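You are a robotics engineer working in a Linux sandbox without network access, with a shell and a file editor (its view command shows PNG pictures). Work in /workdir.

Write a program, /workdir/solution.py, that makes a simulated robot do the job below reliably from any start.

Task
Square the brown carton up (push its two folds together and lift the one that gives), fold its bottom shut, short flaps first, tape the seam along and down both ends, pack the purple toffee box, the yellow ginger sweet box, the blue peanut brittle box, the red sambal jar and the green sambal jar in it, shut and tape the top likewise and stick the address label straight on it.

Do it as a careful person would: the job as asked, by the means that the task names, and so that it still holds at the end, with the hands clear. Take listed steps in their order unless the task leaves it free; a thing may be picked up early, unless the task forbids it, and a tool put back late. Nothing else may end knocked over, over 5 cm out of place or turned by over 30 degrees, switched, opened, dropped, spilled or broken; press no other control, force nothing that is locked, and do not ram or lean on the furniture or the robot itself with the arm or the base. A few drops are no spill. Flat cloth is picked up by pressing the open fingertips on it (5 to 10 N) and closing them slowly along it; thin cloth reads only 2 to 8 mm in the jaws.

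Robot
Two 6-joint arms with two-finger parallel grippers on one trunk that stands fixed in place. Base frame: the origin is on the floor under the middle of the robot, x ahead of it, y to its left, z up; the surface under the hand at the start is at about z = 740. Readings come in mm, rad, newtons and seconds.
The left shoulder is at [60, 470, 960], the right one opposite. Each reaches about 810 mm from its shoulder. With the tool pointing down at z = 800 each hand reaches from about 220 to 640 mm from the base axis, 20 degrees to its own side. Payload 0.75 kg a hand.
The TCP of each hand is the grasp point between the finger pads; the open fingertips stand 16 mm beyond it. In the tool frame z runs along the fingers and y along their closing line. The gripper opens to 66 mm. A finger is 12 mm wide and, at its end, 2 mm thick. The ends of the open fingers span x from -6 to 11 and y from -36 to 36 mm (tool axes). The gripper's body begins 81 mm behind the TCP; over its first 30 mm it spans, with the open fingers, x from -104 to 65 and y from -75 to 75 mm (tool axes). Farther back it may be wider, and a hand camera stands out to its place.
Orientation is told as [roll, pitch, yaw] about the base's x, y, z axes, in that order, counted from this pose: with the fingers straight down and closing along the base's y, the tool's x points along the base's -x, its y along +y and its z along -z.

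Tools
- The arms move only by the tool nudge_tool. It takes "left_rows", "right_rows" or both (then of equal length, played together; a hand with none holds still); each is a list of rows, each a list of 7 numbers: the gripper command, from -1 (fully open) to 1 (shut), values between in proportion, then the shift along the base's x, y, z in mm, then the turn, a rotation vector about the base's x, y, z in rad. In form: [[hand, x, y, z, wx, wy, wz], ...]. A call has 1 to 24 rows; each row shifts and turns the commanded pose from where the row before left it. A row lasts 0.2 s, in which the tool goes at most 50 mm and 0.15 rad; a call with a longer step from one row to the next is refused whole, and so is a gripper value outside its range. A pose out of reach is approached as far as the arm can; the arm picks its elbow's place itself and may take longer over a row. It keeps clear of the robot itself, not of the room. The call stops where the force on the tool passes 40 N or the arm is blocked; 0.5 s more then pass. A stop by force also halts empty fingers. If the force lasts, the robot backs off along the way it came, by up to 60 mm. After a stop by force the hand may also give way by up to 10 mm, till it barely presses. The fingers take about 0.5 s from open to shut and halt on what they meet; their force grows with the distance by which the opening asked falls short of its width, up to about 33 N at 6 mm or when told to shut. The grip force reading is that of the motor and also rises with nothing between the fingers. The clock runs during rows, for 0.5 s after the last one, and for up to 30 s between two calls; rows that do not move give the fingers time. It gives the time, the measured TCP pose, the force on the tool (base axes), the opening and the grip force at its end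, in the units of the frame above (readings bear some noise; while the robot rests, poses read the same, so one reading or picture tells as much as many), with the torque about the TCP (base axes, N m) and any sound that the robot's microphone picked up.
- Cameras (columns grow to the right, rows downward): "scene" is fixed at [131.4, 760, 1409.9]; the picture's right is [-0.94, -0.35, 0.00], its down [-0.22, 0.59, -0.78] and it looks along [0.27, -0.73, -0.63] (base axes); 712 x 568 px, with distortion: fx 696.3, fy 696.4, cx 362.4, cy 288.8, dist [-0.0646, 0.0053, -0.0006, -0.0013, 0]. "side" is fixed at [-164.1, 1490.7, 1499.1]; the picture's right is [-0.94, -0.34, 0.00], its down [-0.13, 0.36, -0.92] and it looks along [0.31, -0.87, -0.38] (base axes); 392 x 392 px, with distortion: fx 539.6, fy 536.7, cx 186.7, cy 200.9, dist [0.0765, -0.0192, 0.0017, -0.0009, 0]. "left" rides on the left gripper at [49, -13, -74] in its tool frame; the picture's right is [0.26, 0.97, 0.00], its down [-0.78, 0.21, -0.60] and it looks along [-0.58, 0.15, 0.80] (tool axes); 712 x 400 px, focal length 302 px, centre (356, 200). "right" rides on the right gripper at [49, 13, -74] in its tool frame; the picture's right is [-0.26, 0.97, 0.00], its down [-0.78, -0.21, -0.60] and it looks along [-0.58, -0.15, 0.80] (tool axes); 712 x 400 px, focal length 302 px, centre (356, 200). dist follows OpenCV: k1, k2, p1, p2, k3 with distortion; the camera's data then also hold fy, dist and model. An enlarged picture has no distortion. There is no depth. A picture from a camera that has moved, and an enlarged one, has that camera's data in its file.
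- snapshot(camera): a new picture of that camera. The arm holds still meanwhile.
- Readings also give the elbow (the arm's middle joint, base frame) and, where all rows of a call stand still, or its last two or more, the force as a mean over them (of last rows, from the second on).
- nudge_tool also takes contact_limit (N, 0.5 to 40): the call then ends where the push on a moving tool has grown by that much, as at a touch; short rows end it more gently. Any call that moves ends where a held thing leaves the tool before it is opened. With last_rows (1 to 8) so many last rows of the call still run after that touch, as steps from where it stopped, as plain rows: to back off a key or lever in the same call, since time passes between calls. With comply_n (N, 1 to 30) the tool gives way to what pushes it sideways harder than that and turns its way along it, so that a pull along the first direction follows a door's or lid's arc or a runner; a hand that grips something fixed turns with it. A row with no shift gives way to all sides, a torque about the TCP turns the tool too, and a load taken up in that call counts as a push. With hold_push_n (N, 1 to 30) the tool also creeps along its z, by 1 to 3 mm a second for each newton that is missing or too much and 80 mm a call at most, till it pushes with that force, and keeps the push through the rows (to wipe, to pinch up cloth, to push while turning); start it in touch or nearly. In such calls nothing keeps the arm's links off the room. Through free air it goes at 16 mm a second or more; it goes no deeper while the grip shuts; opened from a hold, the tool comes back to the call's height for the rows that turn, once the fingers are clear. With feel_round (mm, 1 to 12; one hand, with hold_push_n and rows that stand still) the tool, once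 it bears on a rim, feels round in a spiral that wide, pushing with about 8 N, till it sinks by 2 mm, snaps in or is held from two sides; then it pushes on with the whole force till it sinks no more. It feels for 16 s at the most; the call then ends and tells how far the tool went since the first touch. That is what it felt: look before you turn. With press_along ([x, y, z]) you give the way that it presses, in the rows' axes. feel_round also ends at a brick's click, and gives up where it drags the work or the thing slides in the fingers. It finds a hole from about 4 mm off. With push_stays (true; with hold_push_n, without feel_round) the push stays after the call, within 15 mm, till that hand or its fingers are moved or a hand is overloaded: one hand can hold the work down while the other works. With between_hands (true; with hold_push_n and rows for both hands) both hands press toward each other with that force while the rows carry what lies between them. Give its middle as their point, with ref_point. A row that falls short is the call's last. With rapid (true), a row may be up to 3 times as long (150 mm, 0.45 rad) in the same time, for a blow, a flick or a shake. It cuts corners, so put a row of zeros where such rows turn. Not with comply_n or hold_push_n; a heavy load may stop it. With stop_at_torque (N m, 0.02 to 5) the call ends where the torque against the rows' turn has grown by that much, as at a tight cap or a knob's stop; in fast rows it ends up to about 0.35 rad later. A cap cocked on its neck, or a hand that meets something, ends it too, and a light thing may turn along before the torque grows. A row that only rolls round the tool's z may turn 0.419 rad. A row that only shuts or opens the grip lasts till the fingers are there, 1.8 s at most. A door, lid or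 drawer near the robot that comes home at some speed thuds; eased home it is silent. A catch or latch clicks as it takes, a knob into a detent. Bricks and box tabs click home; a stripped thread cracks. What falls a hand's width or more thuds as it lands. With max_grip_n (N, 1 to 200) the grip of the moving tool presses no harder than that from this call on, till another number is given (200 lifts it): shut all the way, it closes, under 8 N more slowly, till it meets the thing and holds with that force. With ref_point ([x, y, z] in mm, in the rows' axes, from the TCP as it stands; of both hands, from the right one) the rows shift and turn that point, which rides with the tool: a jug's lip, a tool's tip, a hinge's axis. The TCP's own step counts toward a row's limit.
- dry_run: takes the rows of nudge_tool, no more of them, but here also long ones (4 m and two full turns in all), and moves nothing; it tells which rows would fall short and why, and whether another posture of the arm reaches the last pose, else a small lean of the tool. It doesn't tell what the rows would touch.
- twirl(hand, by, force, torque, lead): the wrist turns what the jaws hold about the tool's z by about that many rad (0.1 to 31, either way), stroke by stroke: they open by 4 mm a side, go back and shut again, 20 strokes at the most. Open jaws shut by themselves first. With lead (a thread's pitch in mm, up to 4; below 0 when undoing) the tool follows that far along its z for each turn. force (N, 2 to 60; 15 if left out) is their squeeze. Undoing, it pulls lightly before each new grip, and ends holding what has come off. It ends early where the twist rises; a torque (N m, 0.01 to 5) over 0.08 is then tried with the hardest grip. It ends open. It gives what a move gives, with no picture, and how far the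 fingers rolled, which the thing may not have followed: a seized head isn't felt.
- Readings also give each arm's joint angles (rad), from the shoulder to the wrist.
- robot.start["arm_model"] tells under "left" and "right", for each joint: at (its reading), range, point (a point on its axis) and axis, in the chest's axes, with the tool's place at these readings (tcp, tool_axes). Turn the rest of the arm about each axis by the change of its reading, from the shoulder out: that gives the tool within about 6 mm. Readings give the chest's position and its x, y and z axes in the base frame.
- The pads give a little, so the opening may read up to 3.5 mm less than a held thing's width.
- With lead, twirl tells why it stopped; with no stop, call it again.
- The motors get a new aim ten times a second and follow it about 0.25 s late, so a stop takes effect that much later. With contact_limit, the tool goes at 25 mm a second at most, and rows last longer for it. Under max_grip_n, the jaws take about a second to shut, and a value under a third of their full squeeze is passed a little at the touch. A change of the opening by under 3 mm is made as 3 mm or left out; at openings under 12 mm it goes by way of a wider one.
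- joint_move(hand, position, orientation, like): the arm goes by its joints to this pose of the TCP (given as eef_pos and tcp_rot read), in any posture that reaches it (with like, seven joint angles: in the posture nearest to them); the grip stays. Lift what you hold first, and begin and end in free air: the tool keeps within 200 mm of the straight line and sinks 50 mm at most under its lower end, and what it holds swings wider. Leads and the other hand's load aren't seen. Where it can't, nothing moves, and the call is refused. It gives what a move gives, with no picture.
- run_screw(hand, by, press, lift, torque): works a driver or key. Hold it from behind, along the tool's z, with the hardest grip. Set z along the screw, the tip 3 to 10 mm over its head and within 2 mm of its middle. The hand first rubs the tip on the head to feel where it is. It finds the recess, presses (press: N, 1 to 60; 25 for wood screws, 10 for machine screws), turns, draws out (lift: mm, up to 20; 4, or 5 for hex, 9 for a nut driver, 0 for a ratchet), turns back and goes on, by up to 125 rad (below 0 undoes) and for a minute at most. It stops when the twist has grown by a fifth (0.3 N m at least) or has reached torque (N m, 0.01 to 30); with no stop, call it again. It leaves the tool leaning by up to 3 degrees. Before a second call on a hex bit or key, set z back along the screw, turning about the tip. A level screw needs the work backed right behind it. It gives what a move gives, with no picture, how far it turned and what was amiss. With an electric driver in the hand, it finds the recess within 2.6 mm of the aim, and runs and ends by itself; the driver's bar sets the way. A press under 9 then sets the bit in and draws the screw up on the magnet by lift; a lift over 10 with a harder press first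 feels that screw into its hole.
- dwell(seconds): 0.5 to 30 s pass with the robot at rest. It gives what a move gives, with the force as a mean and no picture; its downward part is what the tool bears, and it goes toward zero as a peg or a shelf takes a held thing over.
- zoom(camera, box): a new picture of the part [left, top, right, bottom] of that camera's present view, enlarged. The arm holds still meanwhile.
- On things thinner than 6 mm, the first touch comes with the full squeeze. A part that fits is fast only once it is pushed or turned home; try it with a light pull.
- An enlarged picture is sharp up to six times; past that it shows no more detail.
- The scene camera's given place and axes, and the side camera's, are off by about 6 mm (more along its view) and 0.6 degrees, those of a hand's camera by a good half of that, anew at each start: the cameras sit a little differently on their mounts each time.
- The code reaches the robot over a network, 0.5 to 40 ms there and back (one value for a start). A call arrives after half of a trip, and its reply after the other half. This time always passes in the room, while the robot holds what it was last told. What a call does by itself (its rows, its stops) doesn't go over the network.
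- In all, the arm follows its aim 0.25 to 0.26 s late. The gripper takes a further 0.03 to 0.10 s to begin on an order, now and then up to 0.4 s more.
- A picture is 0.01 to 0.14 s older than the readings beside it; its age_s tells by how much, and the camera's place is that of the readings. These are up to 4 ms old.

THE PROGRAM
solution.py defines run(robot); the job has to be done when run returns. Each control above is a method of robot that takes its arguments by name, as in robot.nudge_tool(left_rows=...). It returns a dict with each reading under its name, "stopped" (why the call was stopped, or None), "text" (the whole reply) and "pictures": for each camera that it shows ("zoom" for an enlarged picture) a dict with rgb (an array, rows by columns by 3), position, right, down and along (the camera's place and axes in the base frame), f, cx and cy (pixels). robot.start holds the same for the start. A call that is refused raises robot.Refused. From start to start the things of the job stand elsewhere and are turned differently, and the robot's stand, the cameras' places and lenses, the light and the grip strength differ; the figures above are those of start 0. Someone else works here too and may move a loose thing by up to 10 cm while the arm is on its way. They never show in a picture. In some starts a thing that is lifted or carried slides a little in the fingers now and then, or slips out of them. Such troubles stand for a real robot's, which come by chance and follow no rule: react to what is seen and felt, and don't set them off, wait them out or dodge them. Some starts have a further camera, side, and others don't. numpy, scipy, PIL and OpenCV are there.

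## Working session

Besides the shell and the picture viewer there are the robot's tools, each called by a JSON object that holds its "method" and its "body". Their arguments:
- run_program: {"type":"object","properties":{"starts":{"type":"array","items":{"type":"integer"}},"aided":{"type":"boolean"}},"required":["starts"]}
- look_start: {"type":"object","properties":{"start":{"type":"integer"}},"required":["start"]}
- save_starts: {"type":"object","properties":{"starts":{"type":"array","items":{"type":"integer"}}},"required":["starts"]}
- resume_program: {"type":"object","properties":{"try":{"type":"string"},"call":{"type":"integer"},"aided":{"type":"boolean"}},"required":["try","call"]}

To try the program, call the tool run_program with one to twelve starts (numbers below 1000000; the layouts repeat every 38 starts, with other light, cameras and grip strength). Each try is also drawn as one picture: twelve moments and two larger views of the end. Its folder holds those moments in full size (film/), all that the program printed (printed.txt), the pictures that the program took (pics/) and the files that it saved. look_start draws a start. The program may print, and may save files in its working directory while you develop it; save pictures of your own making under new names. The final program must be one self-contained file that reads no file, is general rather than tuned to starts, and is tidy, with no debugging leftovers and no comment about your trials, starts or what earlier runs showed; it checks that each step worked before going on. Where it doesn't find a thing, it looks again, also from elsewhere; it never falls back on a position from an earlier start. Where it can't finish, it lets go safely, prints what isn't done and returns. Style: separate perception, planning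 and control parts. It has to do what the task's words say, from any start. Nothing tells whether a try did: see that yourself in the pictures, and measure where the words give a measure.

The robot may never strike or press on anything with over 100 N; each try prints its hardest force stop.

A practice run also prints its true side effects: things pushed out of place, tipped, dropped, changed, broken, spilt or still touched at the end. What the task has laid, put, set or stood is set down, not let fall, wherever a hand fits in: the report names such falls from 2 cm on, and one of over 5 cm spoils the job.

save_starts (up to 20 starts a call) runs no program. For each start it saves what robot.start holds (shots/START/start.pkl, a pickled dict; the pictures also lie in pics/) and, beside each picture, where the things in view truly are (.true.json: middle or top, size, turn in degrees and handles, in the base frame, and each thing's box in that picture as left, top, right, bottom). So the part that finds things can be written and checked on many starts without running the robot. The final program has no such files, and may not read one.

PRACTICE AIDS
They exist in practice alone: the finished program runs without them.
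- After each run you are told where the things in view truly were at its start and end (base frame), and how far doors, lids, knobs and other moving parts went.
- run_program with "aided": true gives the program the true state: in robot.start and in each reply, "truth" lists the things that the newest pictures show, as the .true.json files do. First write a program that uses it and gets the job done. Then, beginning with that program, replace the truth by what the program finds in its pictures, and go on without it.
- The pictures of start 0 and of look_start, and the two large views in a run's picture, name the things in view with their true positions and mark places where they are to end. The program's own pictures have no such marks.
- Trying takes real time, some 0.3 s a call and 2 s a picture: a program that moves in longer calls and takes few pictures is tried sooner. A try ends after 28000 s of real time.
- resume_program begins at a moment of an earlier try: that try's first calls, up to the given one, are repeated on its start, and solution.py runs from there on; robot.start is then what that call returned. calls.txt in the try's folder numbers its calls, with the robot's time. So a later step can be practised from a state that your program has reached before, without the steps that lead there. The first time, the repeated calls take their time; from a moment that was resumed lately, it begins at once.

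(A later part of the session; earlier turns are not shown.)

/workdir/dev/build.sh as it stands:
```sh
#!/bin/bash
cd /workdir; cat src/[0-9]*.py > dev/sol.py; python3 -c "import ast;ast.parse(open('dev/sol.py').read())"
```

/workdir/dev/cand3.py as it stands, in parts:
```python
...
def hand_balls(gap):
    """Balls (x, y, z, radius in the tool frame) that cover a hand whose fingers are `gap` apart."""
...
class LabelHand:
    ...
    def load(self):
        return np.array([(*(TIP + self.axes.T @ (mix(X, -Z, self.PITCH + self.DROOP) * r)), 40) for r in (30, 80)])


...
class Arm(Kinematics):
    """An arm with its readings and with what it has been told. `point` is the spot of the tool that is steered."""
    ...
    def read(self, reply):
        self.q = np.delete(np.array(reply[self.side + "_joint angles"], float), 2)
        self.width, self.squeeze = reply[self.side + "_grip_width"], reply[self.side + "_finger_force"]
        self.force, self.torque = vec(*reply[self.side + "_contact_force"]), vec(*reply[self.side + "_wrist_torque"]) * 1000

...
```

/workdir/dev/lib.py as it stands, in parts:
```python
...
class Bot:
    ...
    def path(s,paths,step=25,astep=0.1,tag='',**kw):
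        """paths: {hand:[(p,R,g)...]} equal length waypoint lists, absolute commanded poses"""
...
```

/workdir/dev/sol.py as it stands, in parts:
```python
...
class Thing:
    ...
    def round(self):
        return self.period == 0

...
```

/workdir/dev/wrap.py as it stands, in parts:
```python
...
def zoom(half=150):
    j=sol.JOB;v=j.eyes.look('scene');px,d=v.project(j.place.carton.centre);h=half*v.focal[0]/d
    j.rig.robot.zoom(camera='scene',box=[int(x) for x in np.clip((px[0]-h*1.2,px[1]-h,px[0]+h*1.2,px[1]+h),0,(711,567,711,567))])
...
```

```bash
cd /workdir; grep -n "class Gun" -A150 src/22_models* | cut -d- -f2- | head -260; cat dev/wrap.py
```

```text
217:class Gun(Thing):
    """The tape gun. Once it has fallen it may lie upside down, with its steel plate on top."""

    telling, upright, has_fallen = 2, True, False

    def __init__(self):
        handle, red = slab((-88, -17, 29), (132, 25, 24)), liking(red=1, other=0)
        body = [handle, drum(vec(35, 9, 29), 109, 48)], liking(red=1, orange=1, card=0.5, other=0)
        super().__init__("tape gun", (307, 125, 58), [body, ([handle, drum(vec(35, 9, 54), 74, 1)], red)], 2 * np.pi, 35.0)
        handle = slab((-97, 17, 23), (114, 25, 24))
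        plate = [(x, y, z) for x, y in ((-40, 33), (-40, -23), (66, -23), (146, 50), (140, 58), (98, 48)) for z in (55, 56, 56, 57)]
        body = [handle, drum(vec(35, -9, 27), 109, 48), plate], liking(red=1, orange=1, card=0.5, white=0.7, other=0.2)
        self.overturned = Thing(self.name, self.size, [body, ([plate], liking(white=1, other=0.3)), ([handle], liking(red=1, other=0, cloth=-0.4))],
                                self.period, self.middle)
        self.overturned.telling = 3

    def locate(self, views, region=None):
        other, region = self.overturned, region or self.surroundings()
        other.place, other.yaw = self.place, self.yaw
        found = super().locate(views, region)
        if self.has_fallen and other.locate(views, region) and (not found or other.score > self.score):
            self.place, self.yaw, self.upright = other.place, other.yaw, False
            return True
        self.upright |= found
        return found


GUN_GRIP, ROLLER, ROLLER_RADIUS = vec(-44, -17, 24), vec(141, -50, 29), 12.0


def gun_seat(pitch, forward=0.0, upward=0.0):
    """The pose of the tape gun in the frame of the tool that holds its handle at this pitch."""
    axes = frame(mix(-Z, X, pitch), y=-Y).T
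    return -axes @ (GUN_GRIP + (forward, 0, upward)), axes


def find_gun_seat(gun, views, tool):
    """How the gun has settled between the fingers."""
    layers = [(Evidence(views, weights), solids) for solids, weights in
              ((gun.layers[0][0], liking(red=1, orange=1, card=0, other=0)), gun.layers[1])]

    def parts(solids, values):
        place, axes = chained(tool, gun_seat(*values))
        return solids @ axes.T + place

    best = best_values(lambda v: sum(e.score(parts(solids, v)) for e, solids in layers), (45 * DEG, 0, 0), (0.08, 4, 3), 30.0, 3)
    pixels, share = layers[0][0].support(parts(layers[0][1], best))
    DEV.say('seat', best[0] / DEG, best[1:], pixels, share)
    if pixels < 5000 or share < 0.8:
        raise Trouble("the tape gun is not in the hand as it should be")
    return gun_seat(*best)


def find_roller(view, gun, axes):
    """By how much, along the given axes, the roller and the tape that runs to it are seen beside where they should be."""
    evidence = Evidence([view], liking(orange=1, card=0.7, red=0.7, other=-0.3, dark=-0.2))
    band = np.vstack([slab(point, (2, 2, 48))[:12] for point in (ROLLER - (9, 6, 0), ROLLER + (-36, 36, 0))])
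    parts = np.array([drum(ROLLER, 22, 48), band]) @ gun[1].T + gun[0]
    starts = [vec(across, up) for across in range(-24, 25, 6) for up in (-6, 0, 6)]

    def score(values):
        return evidence.score(parts + axes @ values)

    best = best_values(score, max(starts, key=score), (3, 3), 3.0)
    pixels, share = evidence.support(parts + axes @ best)
    DEV.say('roller', best, pixels, share)
    return best if share > 0.8 and pixels > 500 else np.zeros(2)


def make_label():
    sheet = [slab(Z * 75, (76, 114, 0))], liking(white=1, other=0, red=0, dark=-0.1)
    inner, outer = ([slab(Z * 75, (76 + rim, 114 + rim, 0))] for rim in (6, 50))
    white = 3.0 * (np.arange(len(COLOURS)) == WHITE)
    return Thing("address label", (76, 114, 75), [sheet, (inner, white), (outer, -white)])


def lies_in_feeder(label, views):
    """Tells whether most of the views show white paper where the label lay."""
    sheet = np.stack(np.meshgrid(np.linspace(-34, 34, 18), np.linspace(-52, 52, 27), label.size[2]), -1) @ rot_z(label.yaw).T + label.place
    DEV.say('feeder', [round(np.mean(view.colours_at(sheet) == WHITE), 2) for view in views])
    return np.median([np.mean(view.colours_at(sheet) == WHITE) for view in views]) > 0.4


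def make_blank():
    """The carton as it lies flat; its x runs from the left fold to the right one."""
    return Thing("flat carton", (410, 271, 12), [([slab(Z * 6, (412, 270, 9))], liking(card=1, orange=0.3, red=0))])


def find_table(views):
    """The least and greatest x and y of the table's top."""
    xs, ys = np.arange(60, 1000, 5.0), np.arange(-1000, 1000, 5.0)
    grid = np.stack(np.meshgrid(xs, ys, [TABLE], indexing="ij"), -1)[:, :, 0]
    seen = np.array([view.colours_at(grid) for view in views])
    top = cv2.morphologyEx(((seen == CLOTH).sum(axis=0) > 0.5 * (seen != DARK).sum(axis=0)).astype(np.uint8),
                           cv2.MORPH_OPEN, np.ones((3, 3), np.uint8))
    rows, columns = np.nonzero(top.sum(axis=1) > 20)[0], np.nonzero(top.sum(axis=0) > 20)[0]
    if not len(rows) or not len(columns):
        raise Trouble("the table was not seen")
    return vec(xs[rows[0]], ys[columns[0]]), vec(xs[rows[-1]], ys[columns[-1]])


class Workplace:
    """What is known of the table and the things on it."""

    def __init__(self):
        self.goods, self.gun, self.label, self.blank = make_goods(), Gun(), make_label(), make_blank()
        self.piece = {thing.name.split()[0]: thing for thing in self.goods}
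        self.low = self.high = self.clutter = self.carton = None
        for thing in self.goods:
            thing.lookalike = self.gun

    @property
    def things(self):
        return [self.gun, self.label] + self.goods + [self.blank] * (self.carton is None)

    def find(self, views, things):
        """Looks all over the table; returns the things that were not found."""
        for thing in things:
            thing.table = self.low, self.high
        return [thing for thing in things if not thing.locate(views, thing.table)]

    def note_clutter(self, points, views):
        """Keeps those points above the table that belong to no known thing, and through which the table is not seen."""
        seen = np.array([view.colours_at(points) for view in views])
        points = points[(seen == CLOTH).sum(axis=0) < 0.3 * (seen != DARK).sum(axis=0)]
        points = points[(points[:, 2] > TABLE + 15) & (points[:, :2] > self.low).all(axis=1) & (points[:, :2] < self.high).all(axis=1)]
        points = points[np.min([thing.block().distance(points) for thing in self.things], axis=0) > 25]
        if len(points) > 4:
            points = points[cKDTree(points).query(points, 4)[0][:, 3] < 45]
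            self.clutter = Cloud(np.vstack([points, points * (1, 1, 0.5) + Z * TABLE / 2])) if len(points) else None

    def level_at(self, point):
        """The height of what a thing rests on there: the table, the flat carton or the floor of the open one."""
        if self.carton is None:
            return TABLE + 12 * (self.blank.block().distance(at_height(point, TABLE + 6)[None])[0] < 0)
        return FLOOR if (np.abs((point - self.carton.centre) @ self.carton.axes)[:2] < (HALF_LENGTH, HALF_WIDTH)).all() else TABLE

    def feeder(self):
        """The label with the feeder that holds it out toward the robot."""
        return Block(self.label.place + self.behind_label() * 14 + Z * 38, (120, 142, 76), self.label.yaw)

    def behind_label(self):
        along = heading(self.label.yaw + np.pi / 2)
        return along * np.sign(along[0])

    def obstacles(self, *but):
        self.clutter = self.clutter and self.clutter.without([thing.block() for thing in self.things])
        things = [thing.block() for thing in self.things if thing not in but and thing is not self.label]
        others = [self.feeder() if self.label not in but else None, self.clutter, self.carton if self.carton not in but else None]
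        return [TABLE_BLOCK] + STAND + things + [other for other in others if other is not None]

"""development wrapper: counts calls, keeps the truth, pickles the job after each step"""
import sys,pickle,time,traceback,glob
import sol
from sol import *
np.set_printoptions(precision=1,suppress=True,linewidth=170)
GIVEUP=True;TRUTH={};FRESH=set()
class Proxy:
    def __init__(s,r,n=0): s._r=r;s.n=n;s.start=r.start;s.Refused=r.Refused;s.t=r.start.get('time',0);s.note(r.start)
    def note(s,o):
        if 'truth' in o:
            FRESH.clear()
            for t in o['truth']: TRUTH[t['name']]=t;FRESH.add(t['name'])
        s.t=o.get('time',s.t);return o
    def __getattr__(s,k):
        f=getattr(s._r,k)
        def g(**kw):
            s.n+=1;o=s.note(f(**kw))
            ex=[l for l in o['text'].split('\n') if 'reach' in l or 'short' in l or l.startswith('heard') and 'rip' not in l]
            if o.get('stopped') or ex: print(f'  [{s.n}]',o.get('stopped') or '',' / '.join(ex)[:200])
            return o
        return g
REC=[]
_take=Rig.take
def take(self,reply):
    _take(self,reply)
    for a in self.arms:
        if a.sent is not None: REC.append((a.side,a.sent.copy(),a.q.copy(),a.force.copy(),np.array(reply[a.side+'_wrist_torque'])))
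        if a.sent is not None and not reply.get('stopped'):
            lag=norm(a.read_pose(a.sent)[0]-a.read_pose(a.q)[0])
            if lag>72 and not getattr(a,"idle",0): print(f'  LAG {a.side} {lag:.0f}')
Rig.take=take
def save(job,name):
    pickle.dump(REC,open('rec.pkl','wb'))
    r=job.rig.robot;held=[o for o in vars(job).values() if getattr(o,'robot',None) is r]
    for o in held: o.robot=None
    pickle.dump((job,r.n,TRUTH),open(f'st_{name}.pkl','wb'))
    for o in held: o.robot=r
def load(spec):
    run,name=spec.split(':');return pickle.load(open(glob.glob(f'/workdir/runs/{run}*/st_{name}.pkl')[0],'rb'))
def tcarton():
    T=TRUTH;c=T.get('brown carton')
    if not c: return ''
    g=lambda n:(f"{T['brown carton '+n]['now']:.0f}" if 'brown carton '+n in T else '?')+('' if 'brown carton '+n in FRESH else '~')
    return f"T{[int(x) for x in c['centre']]} {c['yaw']:.0f}/{c['tilt']} w{g('left wall')},{g('right wall')} B "+' '.join(g(a+' bottom flap') for a in ('left','right','front','back'))+' T '+' '.join(g(a+' top flap') for a in ('left','right','front','back'))
def tthings(job):
    o=''
    for t in job.place.goods+[job.place.blank]:
        n=t.name if 'flat' not in t.name else 'brown carton';T=TRUTH.get(n)
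        if T: o+=f" {n[:4]}{t.place[:2].round()}{(t.place-vec(*T['centre'])-(heading(T['yaw']*DEG)*85 if 'brown' in n else 0))[:2].round()}{'' if n in FRESH else '~'}"
    return o.replace('.','')
def wall():
    w=[(TRUTH[n]['now'] if 'back' not in n else 180-TRUTH[n]['now']) for n in ('brown carton left wall','brown carton right wall','brown carton back wall') if n in FRESH]
    return w[0] if w else -1
def found(t,p,s):
    t.found=(round(float(p)),round(float(s),2))
    if 'gun' in t.name: print('   gunfound',t.found)
def peek():
    sol.JOB.rig.robot.snapshot(camera='scene')
def sq(tag,val,miss):
    j=sol.JOB;I=lambda v:np.round(v).astype(int)
    if tag in 'lawe': peek()
    c=TRUTH['brown carton'];print(tag,val,'R',I(j.right.where),miss,I(j.right.force),'L',I(j.left.where),I(j.left.force),f"th{wall():.0f} t{c['tilt']}",I(c['centre']),c['yaw'])
def mcarton(c=None):
    c=c or sol.JOB.place.carton;I=lambda v:np.round(v).astype(int)
    return f'M{I(c.centre)} yaw{c.yaw/DEG:.0f} cor{c.corner/DEG:.0f} up{I(c.upper/DEG)} lo{I(c.lower/DEG)} sh{getattr(c,"share",0):.2f}'
def seen():
    print('  ',mcarton(),'|',tcarton())
def local(arm):
    c=sol.JOB.place.carton;I=lambda v:np.round(v).astype(int);return f"{arm.side[0].upper()}{I((arm.where-c.centre)@c.axes)}m{I(arm.miss@c.axes)}F{I(arm.force@c.axes)}"
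def fl(tag):
    j=sol.JOB;peek();print(' ',tag,local(j.left),local(j.right),tcarton())
def say(*a): print('  ',*[round(float(x),2) if isinstance(x,(float,np.floating)) else x for x in a])
def true_frame():
    c=TRUTH['brown carton'];m=sol.JOB.place.carton;yaw=m.yaw+wrap(c['yaw']*DEG-m.yaw,np.pi);R=rot_z(yaw);p=vec(*c['centre'])
    return p+R[:,1]*85*np.sign((m.centre-p)@R[:,1]),R
def tp(tag):
    j=sol.JOB;peek();r=j.right;o=''
    if 'red tape gun' in FRESH:
        g=TRUTH['red tape gun'];C=vec(*g['centre']);G=r.now[1]@j.gun_hand.seat[1]
        G=rot(cross(G@unit([93.6,17,0]),unit(C-vec(*g['handles'][0]))))@G;p,R=true_frame()
        o=f"true{np.round((C+G@vec(141,-50,0)-p)@R).astype(int)} ax{np.round(G[:,2]@R/DEG).astype(int)[[0,2]]} t{np.arctan2(G[:,0]@R[:,0],-G[2,0])/DEG:.0f}"
    t=tcarton().split(' T ')[0]
    print(' ',np.round(tag).astype(int) if isinstance(tag,tuple) else tag,local(r).split('F')[0],'f',r.felt@j.place.carton.axes,o,f'w{r.width:.0f}',t.split(' w')[0],news())
HEARD=[0]
def news():
    h=sol.JOB.rig.heard;o=h[HEARD[0]:];HEARD[0]=len(h);return o.replace('heard:','')
def snap(*c):
    for x in c: sol.JOB.rig.robot.snapshot(camera=x)
def main(robot,resume=None,until=None,then=None,steps=None):
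    sys.stdout=open('log.txt','w',buffering=1);t0=time.time();todo=[f.__name__ for f,_ in STEPS]
    if resume:
        job,n,T=load(resume);TRUTH.update(T);p=Proxy(robot,n)
        for o in vars(job).values():
            if hasattr(o,'robot'): o.robot=p
        for a in job.rig.arms: a.read(robot.start);a.held_width=getattr(a,'held_width',0);a.source=getattr(a,'source',None)
        name=resume.split(':')[1]
        if not hasattr(job,'gun_home'): job.gun_home=None
        if type(job.place.gun) is Thing:
            o=job.place.gun;g=job.place.gun=Gun();g.place,g.yaw=o.place,o.yaw
            for t in job.place.goods: t.lookalike=g
        for t in job.place.things+list(job.place.piece.values()): t.table=job.place.low,job.place.high
        if not hasattr(job,'work'): job.work=WORK_PLACES[0]
        name={'place_blank':'clear_room'}.get(name,name)
        for g in getattr(job.place,'piece',{}).values(): g.colour=COLOURS.index(g.name.split()[0])
        if not hasattr(job.place,'piece'):
            G=make_goods();job.place.piece={g.name.split()[0]:g for g in G}
            for o in job.place.goods: g=job.place.piece[o.name.split()[0]];g.place,g.yaw,g.level=o.place,o.yaw,o.level
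            job.place.goods=[job.place.piece[o.name.split()[0]] for o in job.place.goods]
        if job.place.label.place[0]>850: job.place.label.place=at_height(T['address label']['centre'],TABLE)
        if name in todo: todo=todo[todo.index(name)+1:]
    else: p=Proxy(robot);job=Job(p)
    if steps is not None: todo=steps
    sol.DEV=sys.modules[__name__];sol.JOB=job
    try:
        for name in todo:
            getattr(job,name)();save(job,name);print(f'== {name} call {p.n} sim {p.t:.0f} real {time.time()-t0:.0f}',tcarton())
            if name==until: break
        if then: then(job);save(job,'then');print('== then',p.n)
    except Exception:
        import traceback as tb;e=sys.exc_info();print('FAIL',repr(e[1])[:160],'@',' > '.join(f'{f.name}:{f.lineno}' for f in tb.extract_tb(e[2])[1:]));save(job,'fail');print('== fail',p.n)
        for c in ('scene',): p.snapshot(camera=c);print(tcarton())
        if GIVEUP: job.give_up();print('gave up')
def zoom(half=150):
    j=sol.JOB;v=j.eyes.look('scene');px,d=v.project(j.place.carton.centre);h=half*v.focal[0]/d
    j.rig.robot.zoom(camera='scene',box=[int(x) for x in np.clip((px[0]-h*1.2,px[1]-h,px[0]+h*1.2,px[1]+h),0,(711,567,711,567))])
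def cl(pose):
    j=sol.JOB;peek();T=TRUTH;I=lambda v:np.round(v).astype(int)
    f=[T[n] for n in FRESH if 'back' in n and 'flap' in n or 'front' in n and 'flap' in n];w=[T[n] for n in FRESH if 'wall' in n]
    if not f or not w or 'brown carton' not in FRESH: return print('  ?')
    s=vec(*f[0]['axis']);s*=np.sign(s@pose[1][:,0]);z=vec(*w[0]['axis']);z*=np.sign(z@pose[1][:,2]);R=frame(z,x=s);c=vec(*T['brown carton']['centre'])+R[:,1]*86.8
    p,A=j.left.now;tips=[(p+A@vec(2.5,k*34,16)-c)@R for k in (-1,1)]
    print('  err',I(c-pose[0]),'rot',I(rotvec(R@pose[1].T)@pose[1]/DEG),'L',I(tips[0]),I(tips[1]),'R',I((j.right.where-c)@R),'F',I(j.left.force),I(j.right.force))
def pk(tag,thing):
    j=sol.JOB;snap('left' if tag=='out' else 'scene');T=TRUTH[thing.name];c=j.place.carton
    if tag in('slip','seen'): return print('  SLIP' if tag=='slip' else '  seen',thing.name,j.left.where if tag=='slip' else (thing.place,thing.size,round(thing.yaw/DEG)),T['centre'],T['yaw'],T['tilt'],thing.name in FRESH)
    I=lambda v:np.round(v).astype(int)
    print(' ',thing.name[:4],tag,local(j.left),f'w{j.left.width:.0f}',I((vec(*T['centre'])-c.centre)@c.axes),T['yaw'],T['tilt'],'' if thing.name in FRESH else '~',tcarton().split(' w')[0])

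def zoomat(p,half=110,src='scene'):
    j=sol.JOB;v=j.eyes.look(src);px,d=v.project(p);h=half*v.focal[0]/d
    j.rig.robot.zoom(camera=src,box=[int(x) for x in np.clip((px[0]-h*1.2,px[1]-h,px[0]+h*1.2,px[1]+h),0,(711,567,711,567))])
def lb(tag):
    j=sol.JOB;r=j.right;I=lambda v:np.round(v).astype(int);zoomat(r.where+r.now[1][:,2]*30 if tag!='end' else j.place.carton.centre+Z*50);T=TRUTH['address label']
    print(' ',tag,'R',I(r.where),I(r.miss),I(r.force),f'w{r.width:.1f}',I(T['centre']),T['yaw'],T['tilt'],T['foot_top_z'],'' if 'address label' in FRESH else '~',I(TRUTH['label feeder']['centre']))
def wallzoom(k=-1):
    c=sol.JOB.place.carton;zoomat(c.at(110*k,0,35),70)
def gn(tag):
    j=sol.JOB;r=j.right;I=lambda v:np.round(v).astype(int);zoomat(at_height(r.where,TABLE+120),220);T=TRUTH['red tape gun'];d=vec(*T['centre'])-vec(*T['handles'][0])
    print(' ',tag,'R',I(r.where),I(r.miss),I(r.force),f'w{r.width:.1f}',I(T['centre']),T['yaw'],T['tilt'],T['foot_top_z'],'down',round(np.arcsin(-d[2]/norm(d))/DEG),'' if 'red tape gun' in FRESH else '~',news())
```

```bash
cd /workdir; grep -h "   seat [-0-9]" runs/*/log.txt | awk '{print}' | tr -d '[]' | awk '{print $2,$3,$4}' > /tmp/seats.txt; python3 -c "
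import numpy as np
a=np.loadtxt('/tmp/seats.txt');print(len(a));print(np.percentile(a,[0,2,5,25,50,75,95,98,100],axis=0).round(1))
print(a[(abs(a[:,1:]).max(1)>11)|(a[:,0]<36)|(a[:,0]>54)])"; grep -h "contact\|touch" runs/1[0-3]*/log.txt | head; grep -n "def around" -A8 src/22_models*; grep -n "class Thing" -A75 src/22_models* | cut -d- -f2-
cat > solution.py <<'E'
import numpy as np
def run(robot):
    robot.nudge_tool(left_rows=[[-1,0,0,0,0,0,70/8*np.pi/180]]*8)
    robot.nudge_tool(left_rows=[[-1,0,0,0,-0.94*0.1,-0.35*0.1,0]]*6)
    robot.dwell(seconds=1)
    r=robot.snapshot(camera='scene');p=r['pictures']['scene']
    t=np.array(r['left_eef_pos'])-p['position'];u=p['cx']+p['f']*(t@p['right'])/(t@p['along']);v=p['cy']+p['f']*(t@p['down'])/(t@p['along'])
    r=robot.zoom(camera='scene',box=[int(u-110),int(v-140),int(u+110),int(v+40)])
    print(r['left_eef_pos'],r['left_tcp_rot'])
E
```

```text
71
[[34.  -8.6 -2. ]
 [34.3 -7.2 -1.4]
 [35.3 -5.6 -0.8]
 [37.9 -2.4  1.4]
 [47.1 -1.1  2.5]
 [48.3  0.   4.4]
 [49.8  0.8  6.6]
 [50.6  1.4  8.1]
 [51.7  1.7  9.2]]
[[35.28 -0.9   4.5 ]
 [34.1  -1.9   4.3 ]
 [35.34  0.1   5.3 ]
 [34.63  0.8   3.4 ]
 [35.71 -0.6   6.5 ]
 [34.02 -0.7   4.5 ]
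 [35.64 -0.7   3.9 ]
 [35.25  1.7   6.3 ]]
  touch R [ 399 -138  903] [ 0 -1 -1] [-5 -2  0] w0.0 [ 367 -116  879] 55.0 39 [845.0, 914.0]  [ 647 -314  777] 
368:    def around(self, thing):
369-        """What a hand that takes the thing or sets it down keeps clear of."""
370-        return self.obstacles(thing, self.blank)[1:]
50:class Thing:
    """A rigid thing on the table. Each of its layers is a list of convex solids with the colours to be seen there.

    It counts as found if the pictures bear out the first `telling` of them.
    """

    lies = inverted = False
    lookalike, telling, table = None, 1, (-np.inf, np.inf)

    def __init__(self, name, size, layers, period=np.pi, middle=0.0):
        self.name, self.size, self.period, self.middle = name, vec(*size), period, middle
        self.layers = [(np.array(solids), weights) for solids, weights in layers]
        self.place, self.yaw, self.level, self.score = None, 0.0, TABLE, 0.0

    @property
    def round(self):
        return self.period == 0

    @property
    def pose(self):
        return self.place, rot_z(self.yaw)

    def block(self):
        return Block(self.place + Z * self.size[2] / 2, self.size, self.yaw)

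    def _parts(self, solids, values):
        return solids @ rot_z(0.0 if self.round else values[2]).T + at_height(values, self.level)

    def _guesses(self, views, region):
        (x0, y0), (x1, y1) = region
        grid = np.stack(np.meshgrid(np.arange(x0, x1, 5.0), np.arange(y0, y1, 5.0), [self.level + self.size[2] - 2]), -1)[:, :, 0]
        votes = np.array([self.layers[0][1][view.colours_at(grid)] for view in views])
        votes = np.where(votes > 0, 3 * votes ** 2, votes).sum(axis=0) / ((votes != 0).sum(axis=0) + 1)
        near, around = (cv2.GaussianBlur(np.maximum(votes, 0).astype(np.float32), (0, 0), self.size[:2].min() / k) for k in (16, 7))
        votes = near - around
        if self.lookalike and self.lookalike.place is not None:
            votes[self.lookalike.block().distance(grid.reshape(-1, 3)).reshape(votes.shape) < 15] = -np.inf
        for _ in range(6):
            peak = grid[np.unravel_index(votes.argmax(), votes.shape)]
            votes[np.linalg.norm(grid - peak, axis=2) < self.size[:2].min() * 0.6] = -np.inf
            yield self._turns(peak, 15 * DEG)

    def _turns(self, middle, step):
        yaws = [0.0] if self.round else np.arange(0, self.period, step)
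        return [vec(*(middle - heading(yaw) * self.middle)[:2], yaw) for yaw in yaws]

    def surroundings(self):
        """The least and greatest x and y of the part of the table that is near the thing."""
        middle = np.clip(self.place[:2], *self.table)
        return np.clip(middle - 135, *self.table), np.clip(middle + 135, *self.table)

    def locate(self, views, region=None):
        """Looks for the thing within a region or near its place; tells whether it is there."""
        region = region or self.surroundings()
        layers = [(Evidence(views, weights), solids) for solids, weights in self.layers]

        def score(values):
            return sum(evidence.score(self._parts(solids, values)) for evidence, solids in layers)

        def refined(guess):
            return best_values(score, guess, (10, 10, 0.15))

        guesses = [max(group, key=score) for group in self._guesses(views, region)]
        best = max(map(refined, guesses + ([] if self.place is None else [vec(*self.place[:2], self.yaw)])), key=score)
        best = max(best, refined(max(self._turns(flat(best) + heading(best[2]) * self.middle, 5 * DEG), key=score)), key=score)
        pixels, share = np.min([evidence.support(self._parts(solids, best)) for evidence, solids in layers[:self.telling]], axis=0)
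        DEV.found(self, pixels, share)
        if pixels < 150 or share < 0.55 or norm(np.clip(best[:2], *region) - best[:2]) > 40 + self.middle:
            return False
        self.place, self.score = at_height(best, self.level), score(best)
        self.yaw = 0.0 if self.round else self.yaw + wrap(best[2] - self.yaw, self.period)
        return True


RIVALS = dict(purple=-0.5, yellow=-0.5, blue=-0.5, red=-0.3, green=-0.3)
```

{"method": "run_program", "body": {"starts": [0]}}

```text
start 0: the program crashed; ended at 5 s after 4 calls; force stops 0; side effects: none; picture: runs/138_start0/film.png
truly, at the start (base frame, mm): brown carton middle [365.0, -15.0, 742.0], turned -90.0 degrees; purple toffee box middle [563.0, 90.0, 756.0], turned 173.0 degrees; brown carton inside top [320.0, -15.0, 828.0], turned -90.0 degrees; yellow ginger sweet box middle [570.0, 3.0, 755.0], turned 31.0 degrees; blue peanut brittle box middle [345.0, 196.0, 757.0], turned -42.0 degrees; red sambal jar middle [239.0, 319.0, 770.0], turned 177.0 degrees; green sambal jar middle [368.0, 352.0, 770.0], turned 102.0 degrees; address label middle [585.0, -350.0, 815.0], turned -90.0 degrees; brown carton left wall middle [365.0, 20.0, 749.0], turned to 2.0 degrees (shut 90.0, open 0.0); brown carton front bottom flap middle [271.0, -15.0, 742.0], turned to 0.0 degrees (shut 90.0, open 0.0); brown carton left bottom flap middle [275.0, 20.0, 749.0], turned to 0.0 degrees (shut 90.0, open 0.0); brown carton back wall middle [365.0, -185.0, 752.0], turned to 178.0 degrees (shut 90.0, open 0.0); brown carton back bottom flap middle [271.0, -185.0, 752.0], turned to 0.0 degrees (shut 90.0, open 0.0); brown carton front top flap middle [459.0, -15.0, 742.0], turned to 0.0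 degrees (shut 90.0, open 0.0); brown carton left top flap middle [455.0, 20.0, 749.0], turned to 0.0 degrees (shut 90.0, open 0.0); brown carton back top flap middle [459.0, -185.0, 752.0], turned to 0.0 degrees (shut 90.0, open 0.0)
truly, at the end (base frame, mm): brown carton middle [365.0, -15.0, 742.0], turned -90.0 degrees; purple toffee box middle [563.0, 90.0, 756.0], turned 173.0 degrees; brown carton inside top [320.0, -15.0, 828.0], turned -90.0 degrees; yellow ginger sweet box middle [570.0, 3.0, 755.0], turned 31.0 degrees; blue peanut brittle box middle [345.0, 196.0, 757.0], turned -42.0 degrees; red sambal jar middle [239.0, 319.0, 770.0], turned 177.0 degrees; green sambal jar middle [368.0, 352.0, 770.0], turned 102.0 degrees; address label middle [585.0, -350.0, 815.0], turned -90.0 degrees; brown carton left wall middle [365.0, 20.0, 749.0], turned to 2.0 degrees (shut 90.0, open 0.0); brown carton front bottom flap middle [271.0, -15.0, 742.0], turned to 0.0 degrees (shut 90.0, open 0.0); brown carton left bottom flap middle [275.0, 20.0, 749.0], turned to 0.0 degrees (shut 90.0, open 0.0); brown carton back wall middle [365.0, -185.0, 752.0], turned to 178.0 degrees (shut 90.0, open 0.0); brown carton back bottom flap middle [271.0, -185.0, 752.0], turned to 0.0 degrees (shut 90.0, open 0.0); brown carton front top flap middle [459.0, -15.0, 742.0], turned to 0.0 degrees (shut 90.0, open 0.0); brown carton left top flap middle [455.0, 20.0, 749.0], turned to 0.0 degrees (shut 90.0, open 0.0); brown carton back top flap middle [459.0, -185.0, 752.0], turned to 0.0 degrees (shut 90.0, open 0.0)
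truly, parts that move: brown carton left wall turns from 90 (shut) to 0 (open) degrees: 2 at the start, 2 to 2 on the way, 2 at the end; brown carton front bottom flap turns from 90 (shut) to 0 (open) degrees: 0 at the start, 0 to 0 on the way, 0 at the end; brown carton left bottom flap turns from 90 (shut) to 0 (open) degrees: 0 at the start, 0 to 0 on the way, 0 at the end; brown carton back wall turns from 90 (shut) to 0 (open) degrees: 178 at the start, 178 to 178 on the way, 178 at the end; brown carton back bottom flap turns from 90 (shut) to 0 (open) degrees: 0 at the start, 0 to 0 on the way, 0 at the end; brown carton front top flap turns from 90 (shut) to 0 (open) degrees: 0 at the start, 0 to 0 on the way, 0 at the end; brown carton left top flap turns from 90 (shut) to 0 (open) degrees: 0 at the start, 0 to 0 on the way, 0 at the end; brown carton back top flap turns from 90 (shut) to 0 (open) degrees: 0 at the start, 0 to 0 on the way, 0 at the end
Traceback (most recent call last):
  File "solution.py", line 7, in run
    t=np.array(r['left_eef_pos'])-p['position'];u=p['cx']+p['f']*(t@p['right'])/(t@p['along']);v=p['cy']+p['f']*(t@p['down'])/(t@p['along'])
               ~^^^^^^^^^^^^^^^^
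KeyError: 'left_eef_pos'
```

```bash
cd /workdir; cat > solution.py <<'E'
import sys;sys.path.insert(0,'/workdir/dev')
from wrap import *
def run(robot):
    robot.nudge_tool(left_rows=[[-1,0,0,0,0,0,70/8*np.pi/180]]*8)
    robot.nudge_tool(left_rows=[[-1,0,0,0,-0.94*0.1,-0.35*0.1,0]]*6)
    r=robot.dwell(seconds=1)
    p=robot.snapshot(camera='scene')['pictures']['scene']
    t=np.array(r['left_eef_pos'])-p['position'];u=p['cx']+p['f']*(t@p['right'])/(t@p['along']);v=p['cy']+p['f']*(t@p['down'])/(t@p['along'])
    z=robot.zoom(camera='scene',box=[int(u-110),int(v-140),int(u+110),int(v+40)])
    pickle.dump((r,z),open('z.pkl','wb'))
E
```

```text
(no output)
```

{"method": "run_program", "body": {"starts": [0], "aided": true}}

```text
start 0: the program ran to its end; ended at 6 s after 5 calls; force stops 0; side effects: none; picture: runs/139_start0/film.png
truly, at the start (base frame, mm): brown carton middle [365.0, -15.0, 742.0], turned -90.0 degrees; purple toffee box middle [563.0, 90.0, 756.0], turned 173.0 degrees; brown carton inside top [320.0, -15.0, 828.0], turned -90.0 degrees; yellow ginger sweet box middle [570.0, 3.0, 755.0], turned 31.0 degrees; blue peanut brittle box middle [345.0, 196.0, 757.0], turned -42.0 degrees; red sambal jar middle [239.0, 319.0, 770.0], turned 177.0 degrees; green sambal jar middle [368.0, 352.0, 770.0], turned 102.0 degrees; address label middle [585.0, -350.0, 815.0], turned -90.0 degrees; brown carton left wall middle [365.0, 20.0, 749.0], turned to 2.0 degrees (shut 90.0, open 0.0); brown carton front bottom flap middle [271.0, -15.0, 742.0], turned to 0.0 degrees (shut 90.0, open 0.0); brown carton left bottom flap middle [275.0, 20.0, 749.0], turned to 0.0 degrees (shut 90.0, open 0.0); brown carton back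 wall middle [365.0, -185.0, 752.0], turned to 178.0 degrees (shut 90.0, open 0.0); brown carton back bottom flap middle [271.0, -185.0, 752.0], turned to 0.0 degrees (shut 90.0, open 0.0); brown carton front top flap middle [459.0, -15.0, 742.0], turned to 0.0 degrees (shut 90.0, open 0.0); brown carton left top flap middle [455.0, 20.0, 749.0], turned to 0.0 degrees (shut 90.0, open 0.0); brown carton back top flap middle [459.0, -185.0, 752.0], turned to 0.0 degrees (shut 90.0, open 0.0)
truly, at the end (base frame, mm): brown carton middle [365.0, -15.0, 742.0], turned -90.0 degrees; purple toffee box middle [563.0, 90.0, 756.0], turned 173.0 degrees; brown carton inside top [320.0, -15.0, 828.0], turned -90.0 degrees; yellow ginger sweet box middle [570.0, 3.0, 755.0], turned 31.0 degrees; blue peanut brittle box middle [345.0, 196.0, 757.0], turned -42.0 degrees; red sambal jar middle [239.0, 319.0, 770.0], turned 177.0 degrees; green sambal jar middle [368.0, 352.0, 770.0], turned 102.0 degrees; address label middle [585.0, -350.0, 815.0], turned -90.0 degrees; brown carton left wall middle [365.0, 20.0, 749.0], turned to 2.0 degrees (shut 90.0, open 0.0); brown carton front bottom flap middle [271.0, -15.0, 742.0], turned to 0.0 degrees (shut 90.0, open 0.0); brown carton left bottom flap middle [275.0, 20.0, 749.0], turned to 0.0 degrees (shut 90.0, open 0.0); brown carton back wall middle [365.0, -185.0, 752.0], turned to 178.0 degrees (shut 90.0, open 0.0); brown carton back bottom flap middle [271.0, -185.0, 752.0], turned to 0.0 degrees (shut 90.0, open 0.0); brown carton front top flap middle [459.0, -15.0, 742.0], turned to 0.0 degrees (shut 90.0, open 0.0); brown carton left top flap middle [455.0, 20.0, 749.0], turned to 0.0 degrees (shut 90.0, open 0.0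); brown carton back top flap middle [459.0, -185.0, 752.0], turned to 0.0 degrees (shut 90.0, open 0.0)
truly, parts that move: brown carton left wall turns from 90 (shut) to 0 (open) degrees: 2 at the start, 2 to 2 on the way, 2 at the end; brown carton front bottom flap turns from 90 (shut) to 0 (open) degrees: 0 at the start, 0 to 0 on the way, 0 at the end; brown carton left bottom flap turns from 90 (shut) to 0 (open) degrees: 0 at the start, 0 to 0 on the way, 0 at the end; brown carton back wall turns from 90 (shut) to 0 (open) degrees: 178 at the start, 178 to 178 on the way, 178 at the end; brown carton back bottom flap turns from 90 (shut) to 0 (open) degrees: 0 at the start, 0 to 0 on the way, 0 at the end; brown carton front top flap turns from 90 (shut) to 0 (open) degrees: 0 at the start, 0 to 0 on the way, 0 at the end; brown carton left top flap turns from 90 (shut) to 0 (open) degrees: 0 at the start, 0 to 0 on the way, 0 at the end; brown carton back top flap turns from 90 (shut) to 0 (open) degrees: 0 at the start, 0 to 0 on the way, 0 at the end
```

```bash
cd /workdir; cp dev/cand3.py solution.py; cd dev; cat > /tmp/a.py <<'E'
from wrap import *
r,z=pickle.load(open('/workdir/runs/139_start0/z.pkl','rb'))
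p=z['pictures']['zoom'];a=Arm('left');a.read(r);P,A=a.now
img=np.ascontiguousarray(p['rgb'][:,:,::-1]).copy();print(img.shape,P,A.round(2))
def pr(x):
    t=x-np.array(p['position']);d=t@p['along'];return (p['cx']+p['f']*(t@p['right'])/d,p['cy']+p['f']*(t@p['down'])/d),d
img=cv2.resize(img,None,fx=1.5,fy=1.5)
img=np.clip((img/255.)**0.6*255,0,255).astype(np.uint8)
for b in hand_balls(66):
    (u,v),d=pr(P+A@b[:3]);cv2.circle(img,(int(u*1.5),int(v*1.5)),int(1.5*b[3]*p['f']/d),(0,255,0),1)
print(1.5*p['f']/d)
cv2.imwrite('v.png',img)
E
PYTHONPATH=.:$PYTHONPATH python3 /tmp/a.py
```

```text
(571, 712, 3) [ 349.6  229.5 1019.2] [[-0.4 -0.9  0.2]
 [-0.8  0.2 -0.5]
 [ 0.4 -0.3 -0.8]]
6.441224313874533
```

View /workdir/dev/v.png

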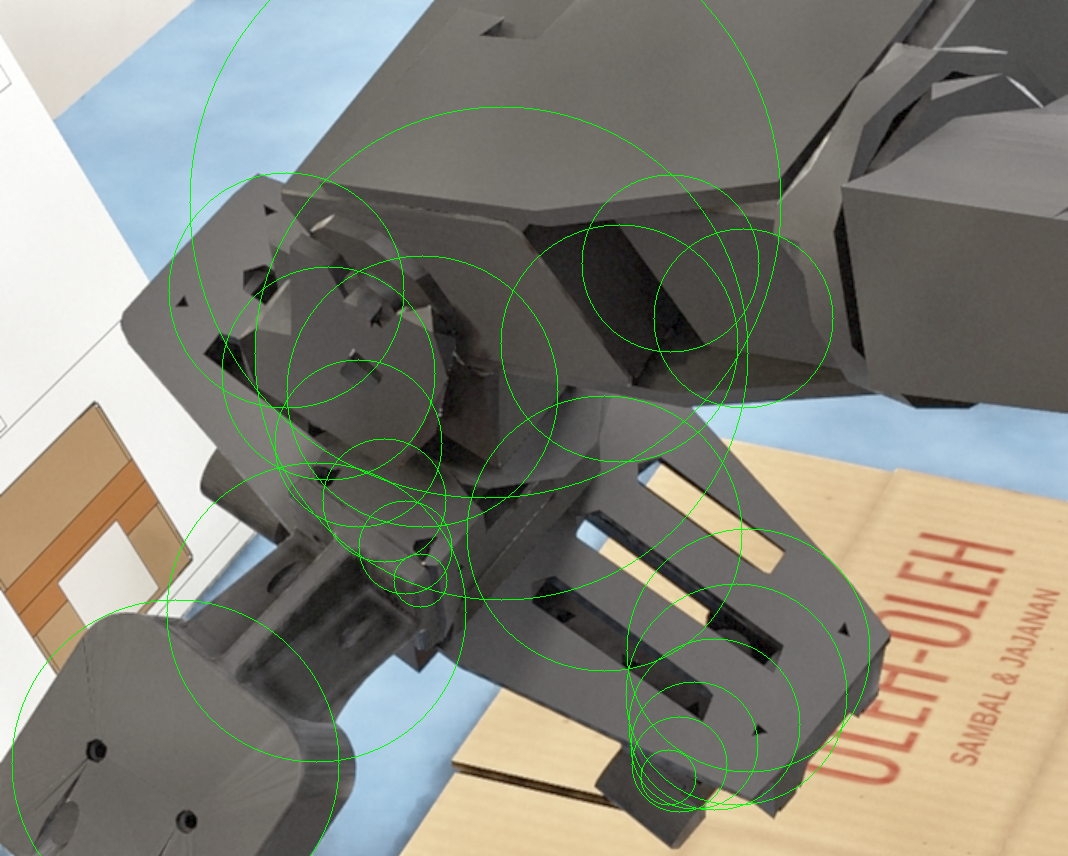

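```bash
cd /workdir; cat > solution.py <<'E'
import sys;sys.path.insert(0,'/workdir/dev')
from wrap import *
def run(robot):
    robot.nudge_tool(left_rows=[[-1,0,0,0,0,0,70/8*np.pi/180]]*8)
    robot.nudge_tool(left_rows=[[-1,0,0,0,0.94*0.11,0.35*0.11,0]]*6)
    r=robot.dwell(seconds=1)
    p=robot.snapshot(camera='scene')['pictures']['scene']
    t=np.array(r['left_eef_pos'])-p['position'];u=p['cx']+p['f']*(t@p['right'])/(t@p['along']);v=p['cy']+p['f']*(t@p['down'])/(t@p['along'])
    z=robot.zoom(camera='scene',box=[int(u-110),int(v-140),int(u+110),int(v+40)])
    pickle.dump((r,z),open('z.pkl','wb'))
E
```

```text
(no output)
```

{"method": "run_program", "body": {"starts": [0], "aided": true}}

```text
start 0: the program ran to its end; ended at 6 s after 5 calls; force stops 0; side effects: none; picture: runs/140_start0/film.png
truly, at the start (base frame, mm): brown carton middle [365.0, -15.0, 742.0], turned -90.0 degrees; purple toffee box middle [563.0, 90.0, 756.0], turned 173.0 degrees; brown carton inside top [320.0, -15.0, 828.0], turned -90.0 degrees; yellow ginger sweet box middle [570.0, 3.0, 755.0], turned 31.0 degrees; blue peanut brittle box middle [345.0, 196.0, 757.0], turned -42.0 degrees; red sambal jar middle [239.0, 319.0, 770.0], turned 177.0 degrees; green sambal jar middle [368.0, 352.0, 770.0], turned 102.0 degrees; address label middle [585.0, -350.0, 815.0], turned -90.0 degrees; brown carton left wall middle [365.0, 20.0, 749.0], turned to 2.0 degrees (shut 90.0, open 0.0); brown carton front bottom flap middle [271.0, -15.0, 742.0], turned to 0.0 degrees (shut 90.0, open 0.0); brown carton left bottom flap middle [275.0, 20.0, 749.0], turned to 0.0 degrees (shut 90.0, open 0.0); brown carton back wall middle [365.0, -185.0, 752.0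], turned to 178.0 degrees (shut 90.0, open 0.0); brown carton back bottom flap middle [271.0, -185.0, 752.0], turned to 0.0 degrees (shut 90.0, open 0.0); brown carton front top flap middle [459.0, -15.0, 742.0], turned to 0.0 degrees (shut 90.0, open 0.0); brown carton left top flap middle [455.0, 20.0, 749.0], turned to 0.0 degrees (shut 90.0, open 0.0); brown carton back top flap middle [459.0, -185.0, 752.0], turned to 0.0 degrees (shut 90.0, open 0.0)
truly, at the end (base frame, mm): brown carton middle [365.0, -15.0, 742.0], turned -90.0 degrees; purple toffee box middle [563.0, 90.0, 756.0], turned 173.0 degrees; brown carton inside top [320.0, -15.0, 828.0], turned -90.0 degrees; yellow ginger sweet box middle [570.0, 3.0, 755.0], turned 31.0 degrees; blue peanut brittle box middle [345.0, 196.0, 757.0], turned -42.0 degrees; red sambal jar middle [239.0, 319.0, 770.0], turned 177.0 degrees; green sambal jar middle [368.0, 352.0, 770.0], turned 102.0 degrees; address label middle [585.0, -350.0, 815.0], turned -90.0 degrees; brown carton left wall middle [365.0, 20.0, 749.0], turned to 2.0 degrees (shut 90.0, open 0.0); brown carton front bottom flap middle [271.0, -15.0, 742.0], turned to 0.0 degrees (shut 90.0, open 0.0); brown carton left bottom flap middle [275.0, 20.0, 749.0], turned to 0.0 degrees (shut 90.0, open 0.0); brown carton back wall middle [365.0, -185.0, 752.0], turned to 178.0 degrees (shut 90.0, open 0.0); brown carton back bottom flap middle [271.0, -185.0, 752.0], turned to 0.0 degrees (shut 90.0, open 0.0); brown carton front top flap middle [459.0, -15.0, 742.0], turned to 0.0 degrees (shut 90.0, open 0.0); brown carton left top flap middle [455.0, 20.0, 749.0], turned to 0.0 degrees (shut 90.0, open 0.0); brown carton back top flap middle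 [459.0, -185.0, 752.0], turned to 0.0 degrees (shut 90.0, open 0.0)
truly, parts that move: brown carton left wall turns from 90 (shut) to 0 (open) degrees: 2 at the start, 2 to 2 on the way, 2 at the end; brown carton front bottom flap turns from 90 (shut) to 0 (open) degrees: 0 at the start, 0 to 0 on the way, 0 at the end; brown carton left bottom flap turns from 90 (shut) to 0 (open) degrees: 0 at the start, 0 to 0 on the way, 0 at the end; brown carton back wall turns from 90 (shut) to 0 (open) degrees: 178 at the start, 178 to 178 on the way, 178 at the end; brown carton back bottom flap turns from 90 (shut) to 0 (open) degrees: 0 at the start, 0 to 0 on the way, 0 at the end; brown carton front top flap turns from 90 (shut) to 0 (open) degrees: 0 at the start, 0 to 0 on the way, 0 at the end; brown carton left top flap turns from 90 (shut) to 0 (open) degrees: 0 at the start, 0 to 0 on the way, 0 at the end; brown carton back top flap turns from 90 (shut) to 0 (open) degrees: 0 at the start, 0 to 0 on the way, 0 at the end
```

```bash
cd /workdir; cp dev/cand3.py solution.py; cd dev; sed -i 's/139_start0/140_start0/' /tmp/a.py; PYTHONPATH=.:$PYTHONPATH python3 /tmp/a.py
```

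```text
(571, 712, 3) [ 349.2  231.7 1019.9] [[-0.4 -0.9 -0.2]
 [-0.8  0.2  0.6]
 [-0.5  0.4 -0.8]]
4.770157659987899
```

View /workdir/dev/v.png

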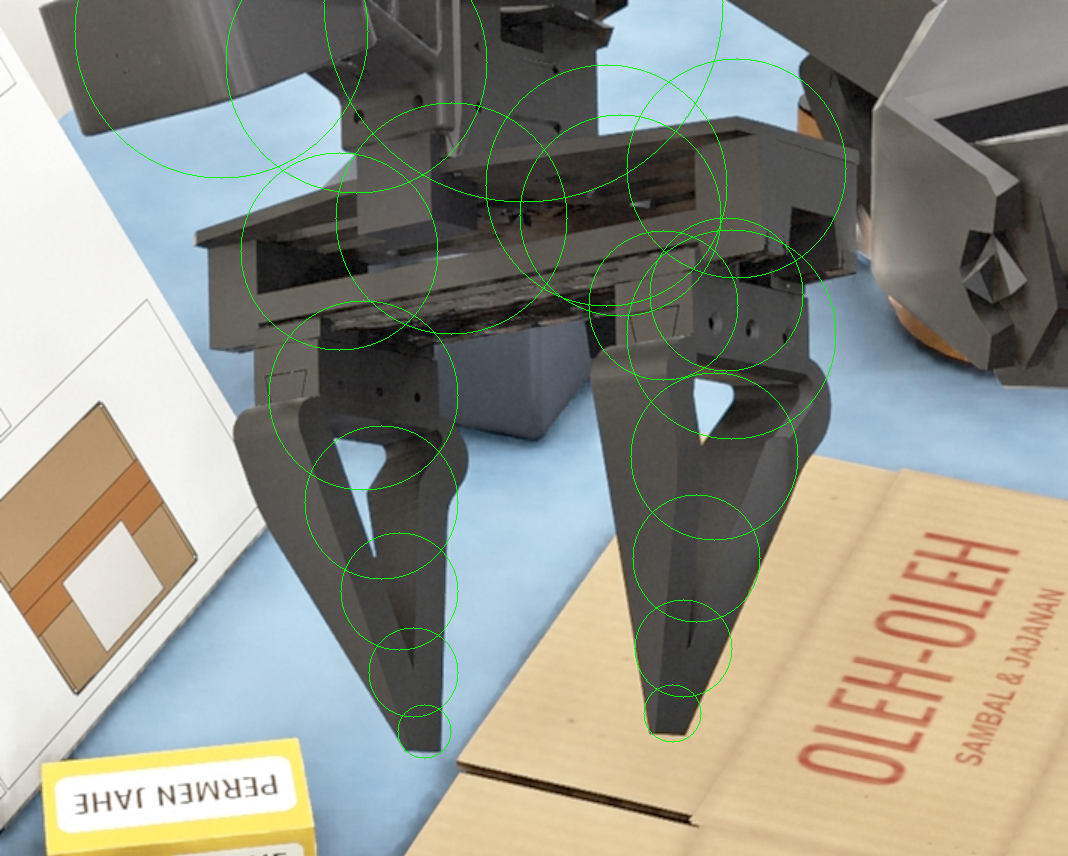

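```bash
cd /workdir; python3 - <<'E'
import json,glob
for f in sorted(glob.glob('shots/*/pics/*scene.true.json'))[:3]:
    d=json.load(open(f));d=d if isinstance(d,list) else d.get('things',d)
    for t in d:
        if 'gun' in t['name']: print({k:t[k] for k in t if k in('centre','handles','yaw','tilt','size')})
E
grep -n "def placed" -A4 src/10*; grep -n "def turned" -A5 src/10*; grep -n "def rot_y" -A3 src/10*; grep -n "def fits" -A4 src/22*; grep -n "press_beside_seam\|anchor" src/*; tail -5 runs/133_start92/calls.txt | cut -c1-200; grep -n "stopped\|force" runs/133_start92/calls.txt | head -5 | cut -c1-200; cat dev/r.sh
```

```text
122:def placed(point, axes, local):
123-    """The pose with these axes that has its own point `local` at `point`."""
124-    return point - axes @ local, axes
125-
126-
118:def turned(pose, matrix, about):
119-    return about + matrix @ (pose[0] - about), matrix @ pose[1]
120-
121-
122-def placed(point, axes, local):
123-    """The pose with these axes that has its own point `local` at `point`."""
81:def rot_y(a):
82-    c, s = np.cos(a), np.sin(a)
83-    return np.array([[c, 0, s], [0, 1, 0], [-s, 0, c]])
84-
144:    def fits(self, width):
145-        if abs(width + 1 - self.size[2]) < 4:
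146-            self.size = self.size[[0, 2, 1]]
147-        return abs(width + 1 - self.size[1]) < 4.5
148-
--
208:    def fits(self, width):
209-        return abs(width + 1 - self.size[1]) < 4.5
210-
211-
212-def make_goods():
src/32_hands.py:125:def anchor_pose(carton):
src/44_taping.py:1:def press_beside_seam(rig, carton):
src/44_taping.py:2:    rig.line({rig.left: shifted(anchor_pose(carton), Z * 12)})
src/44_taping.py:3:    rig.line({rig.left: anchor_pose(carton)}, 10)
src/44_taping.py:73:            press_beside_seam(rig, self.carton)
src/56_tape.py:142:    def anchor(self):
src/56_tape.py:145:        rig.go(left, best_way(left, [(0, [shifted(anchor_pose(self.place.carton), Z * 30)], None)])[2], self.place.obstacles(), 15)
src/56_tape.py:146:        press_beside_seam(rig, self.place.carton)
src/90_steps.py:7:                self.anchor()
69 110.1 s nudge_tool
70 110.9 s joint_move
71 113.2 s nudge_tool
72 116.2 s nudge_tool
73 117.4 s nudge_tool
#!/bin/bash
# r.sh "run:step ..." [until]: solution.py resumes from the saved job of the same start
cat > /workdir/solution.py <<F
import sys,os;sys.path.insert(0,'/workdir/dev')
from wrap import *
def run(robot):
    s=os.getcwd().split('_')[-1];spec=[x for x in "$1".split() if glob.glob(f'/workdir/runs/{x.split(":")[0]}_{s}')]
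    main(robot,resume=spec[0].replace(':',f'_{s}:') if spec else None,until="$2" or None)
F
bash /workdir/dev/build.sh
```

```bash
cd /workdir; python3 - <<'E'
import sys,glob,pickle
sys.path.insert(0,'dev')
from wrap import *
for f in sorted(glob.glob('runs/12*/st_survey.pkl'))[:4]+sorted(glob.glob('runs/135*/st_survey.pkl')):
    t=pickle.load(open(f,'rb'))[2]['red tape gun'];print({k:t[k] for k in t if k in('centre','handles','yaw','tilt','size')})
E
```

```text
{'centre': [430.0, -430.0, 769.0], 'size': [307.0, 125.0, 58.0], 'yaw': 20.0, 'tilt': 0, 'handles': [[348.0, -478.0, 769.0]]}
{'centre': [380.0, -480.0, 769.0], 'size': [307.0, 125.0, 58.0], 'yaw': 3.0, 'tilt': 0, 'handles': [[288.0, -502.0, 769.0]]}
{'centre': [456.0, -454.0, 769.0], 'size': [307.0, 125.0, 58.0], 'yaw': 4.0, 'tilt': 0, 'handles': [[363.0, -478.0, 769.0]]}
{'centre': [473.0, -371.0, 769.0], 'size': [307.0, 125.0, 58.0], 'yaw': 2.0, 'tilt': 0, 'handles': [[381.0, -392.0, 769.0]]}
{'centre': [380.0, -480.0, 769.0], 'size': [307.0, 125.0, 58.0], 'yaw': 3.0, 'tilt': 0, 'handles': [[288.0, -502.0, 769.0]]}
{'centre': [373.0, -371.0, 769.0], 'size': [307.0, 125.0, 58.0], 'yaw': 2.0, 'tilt': 0, 'handles': [[281.0, -392.0, 769.0]]}
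```

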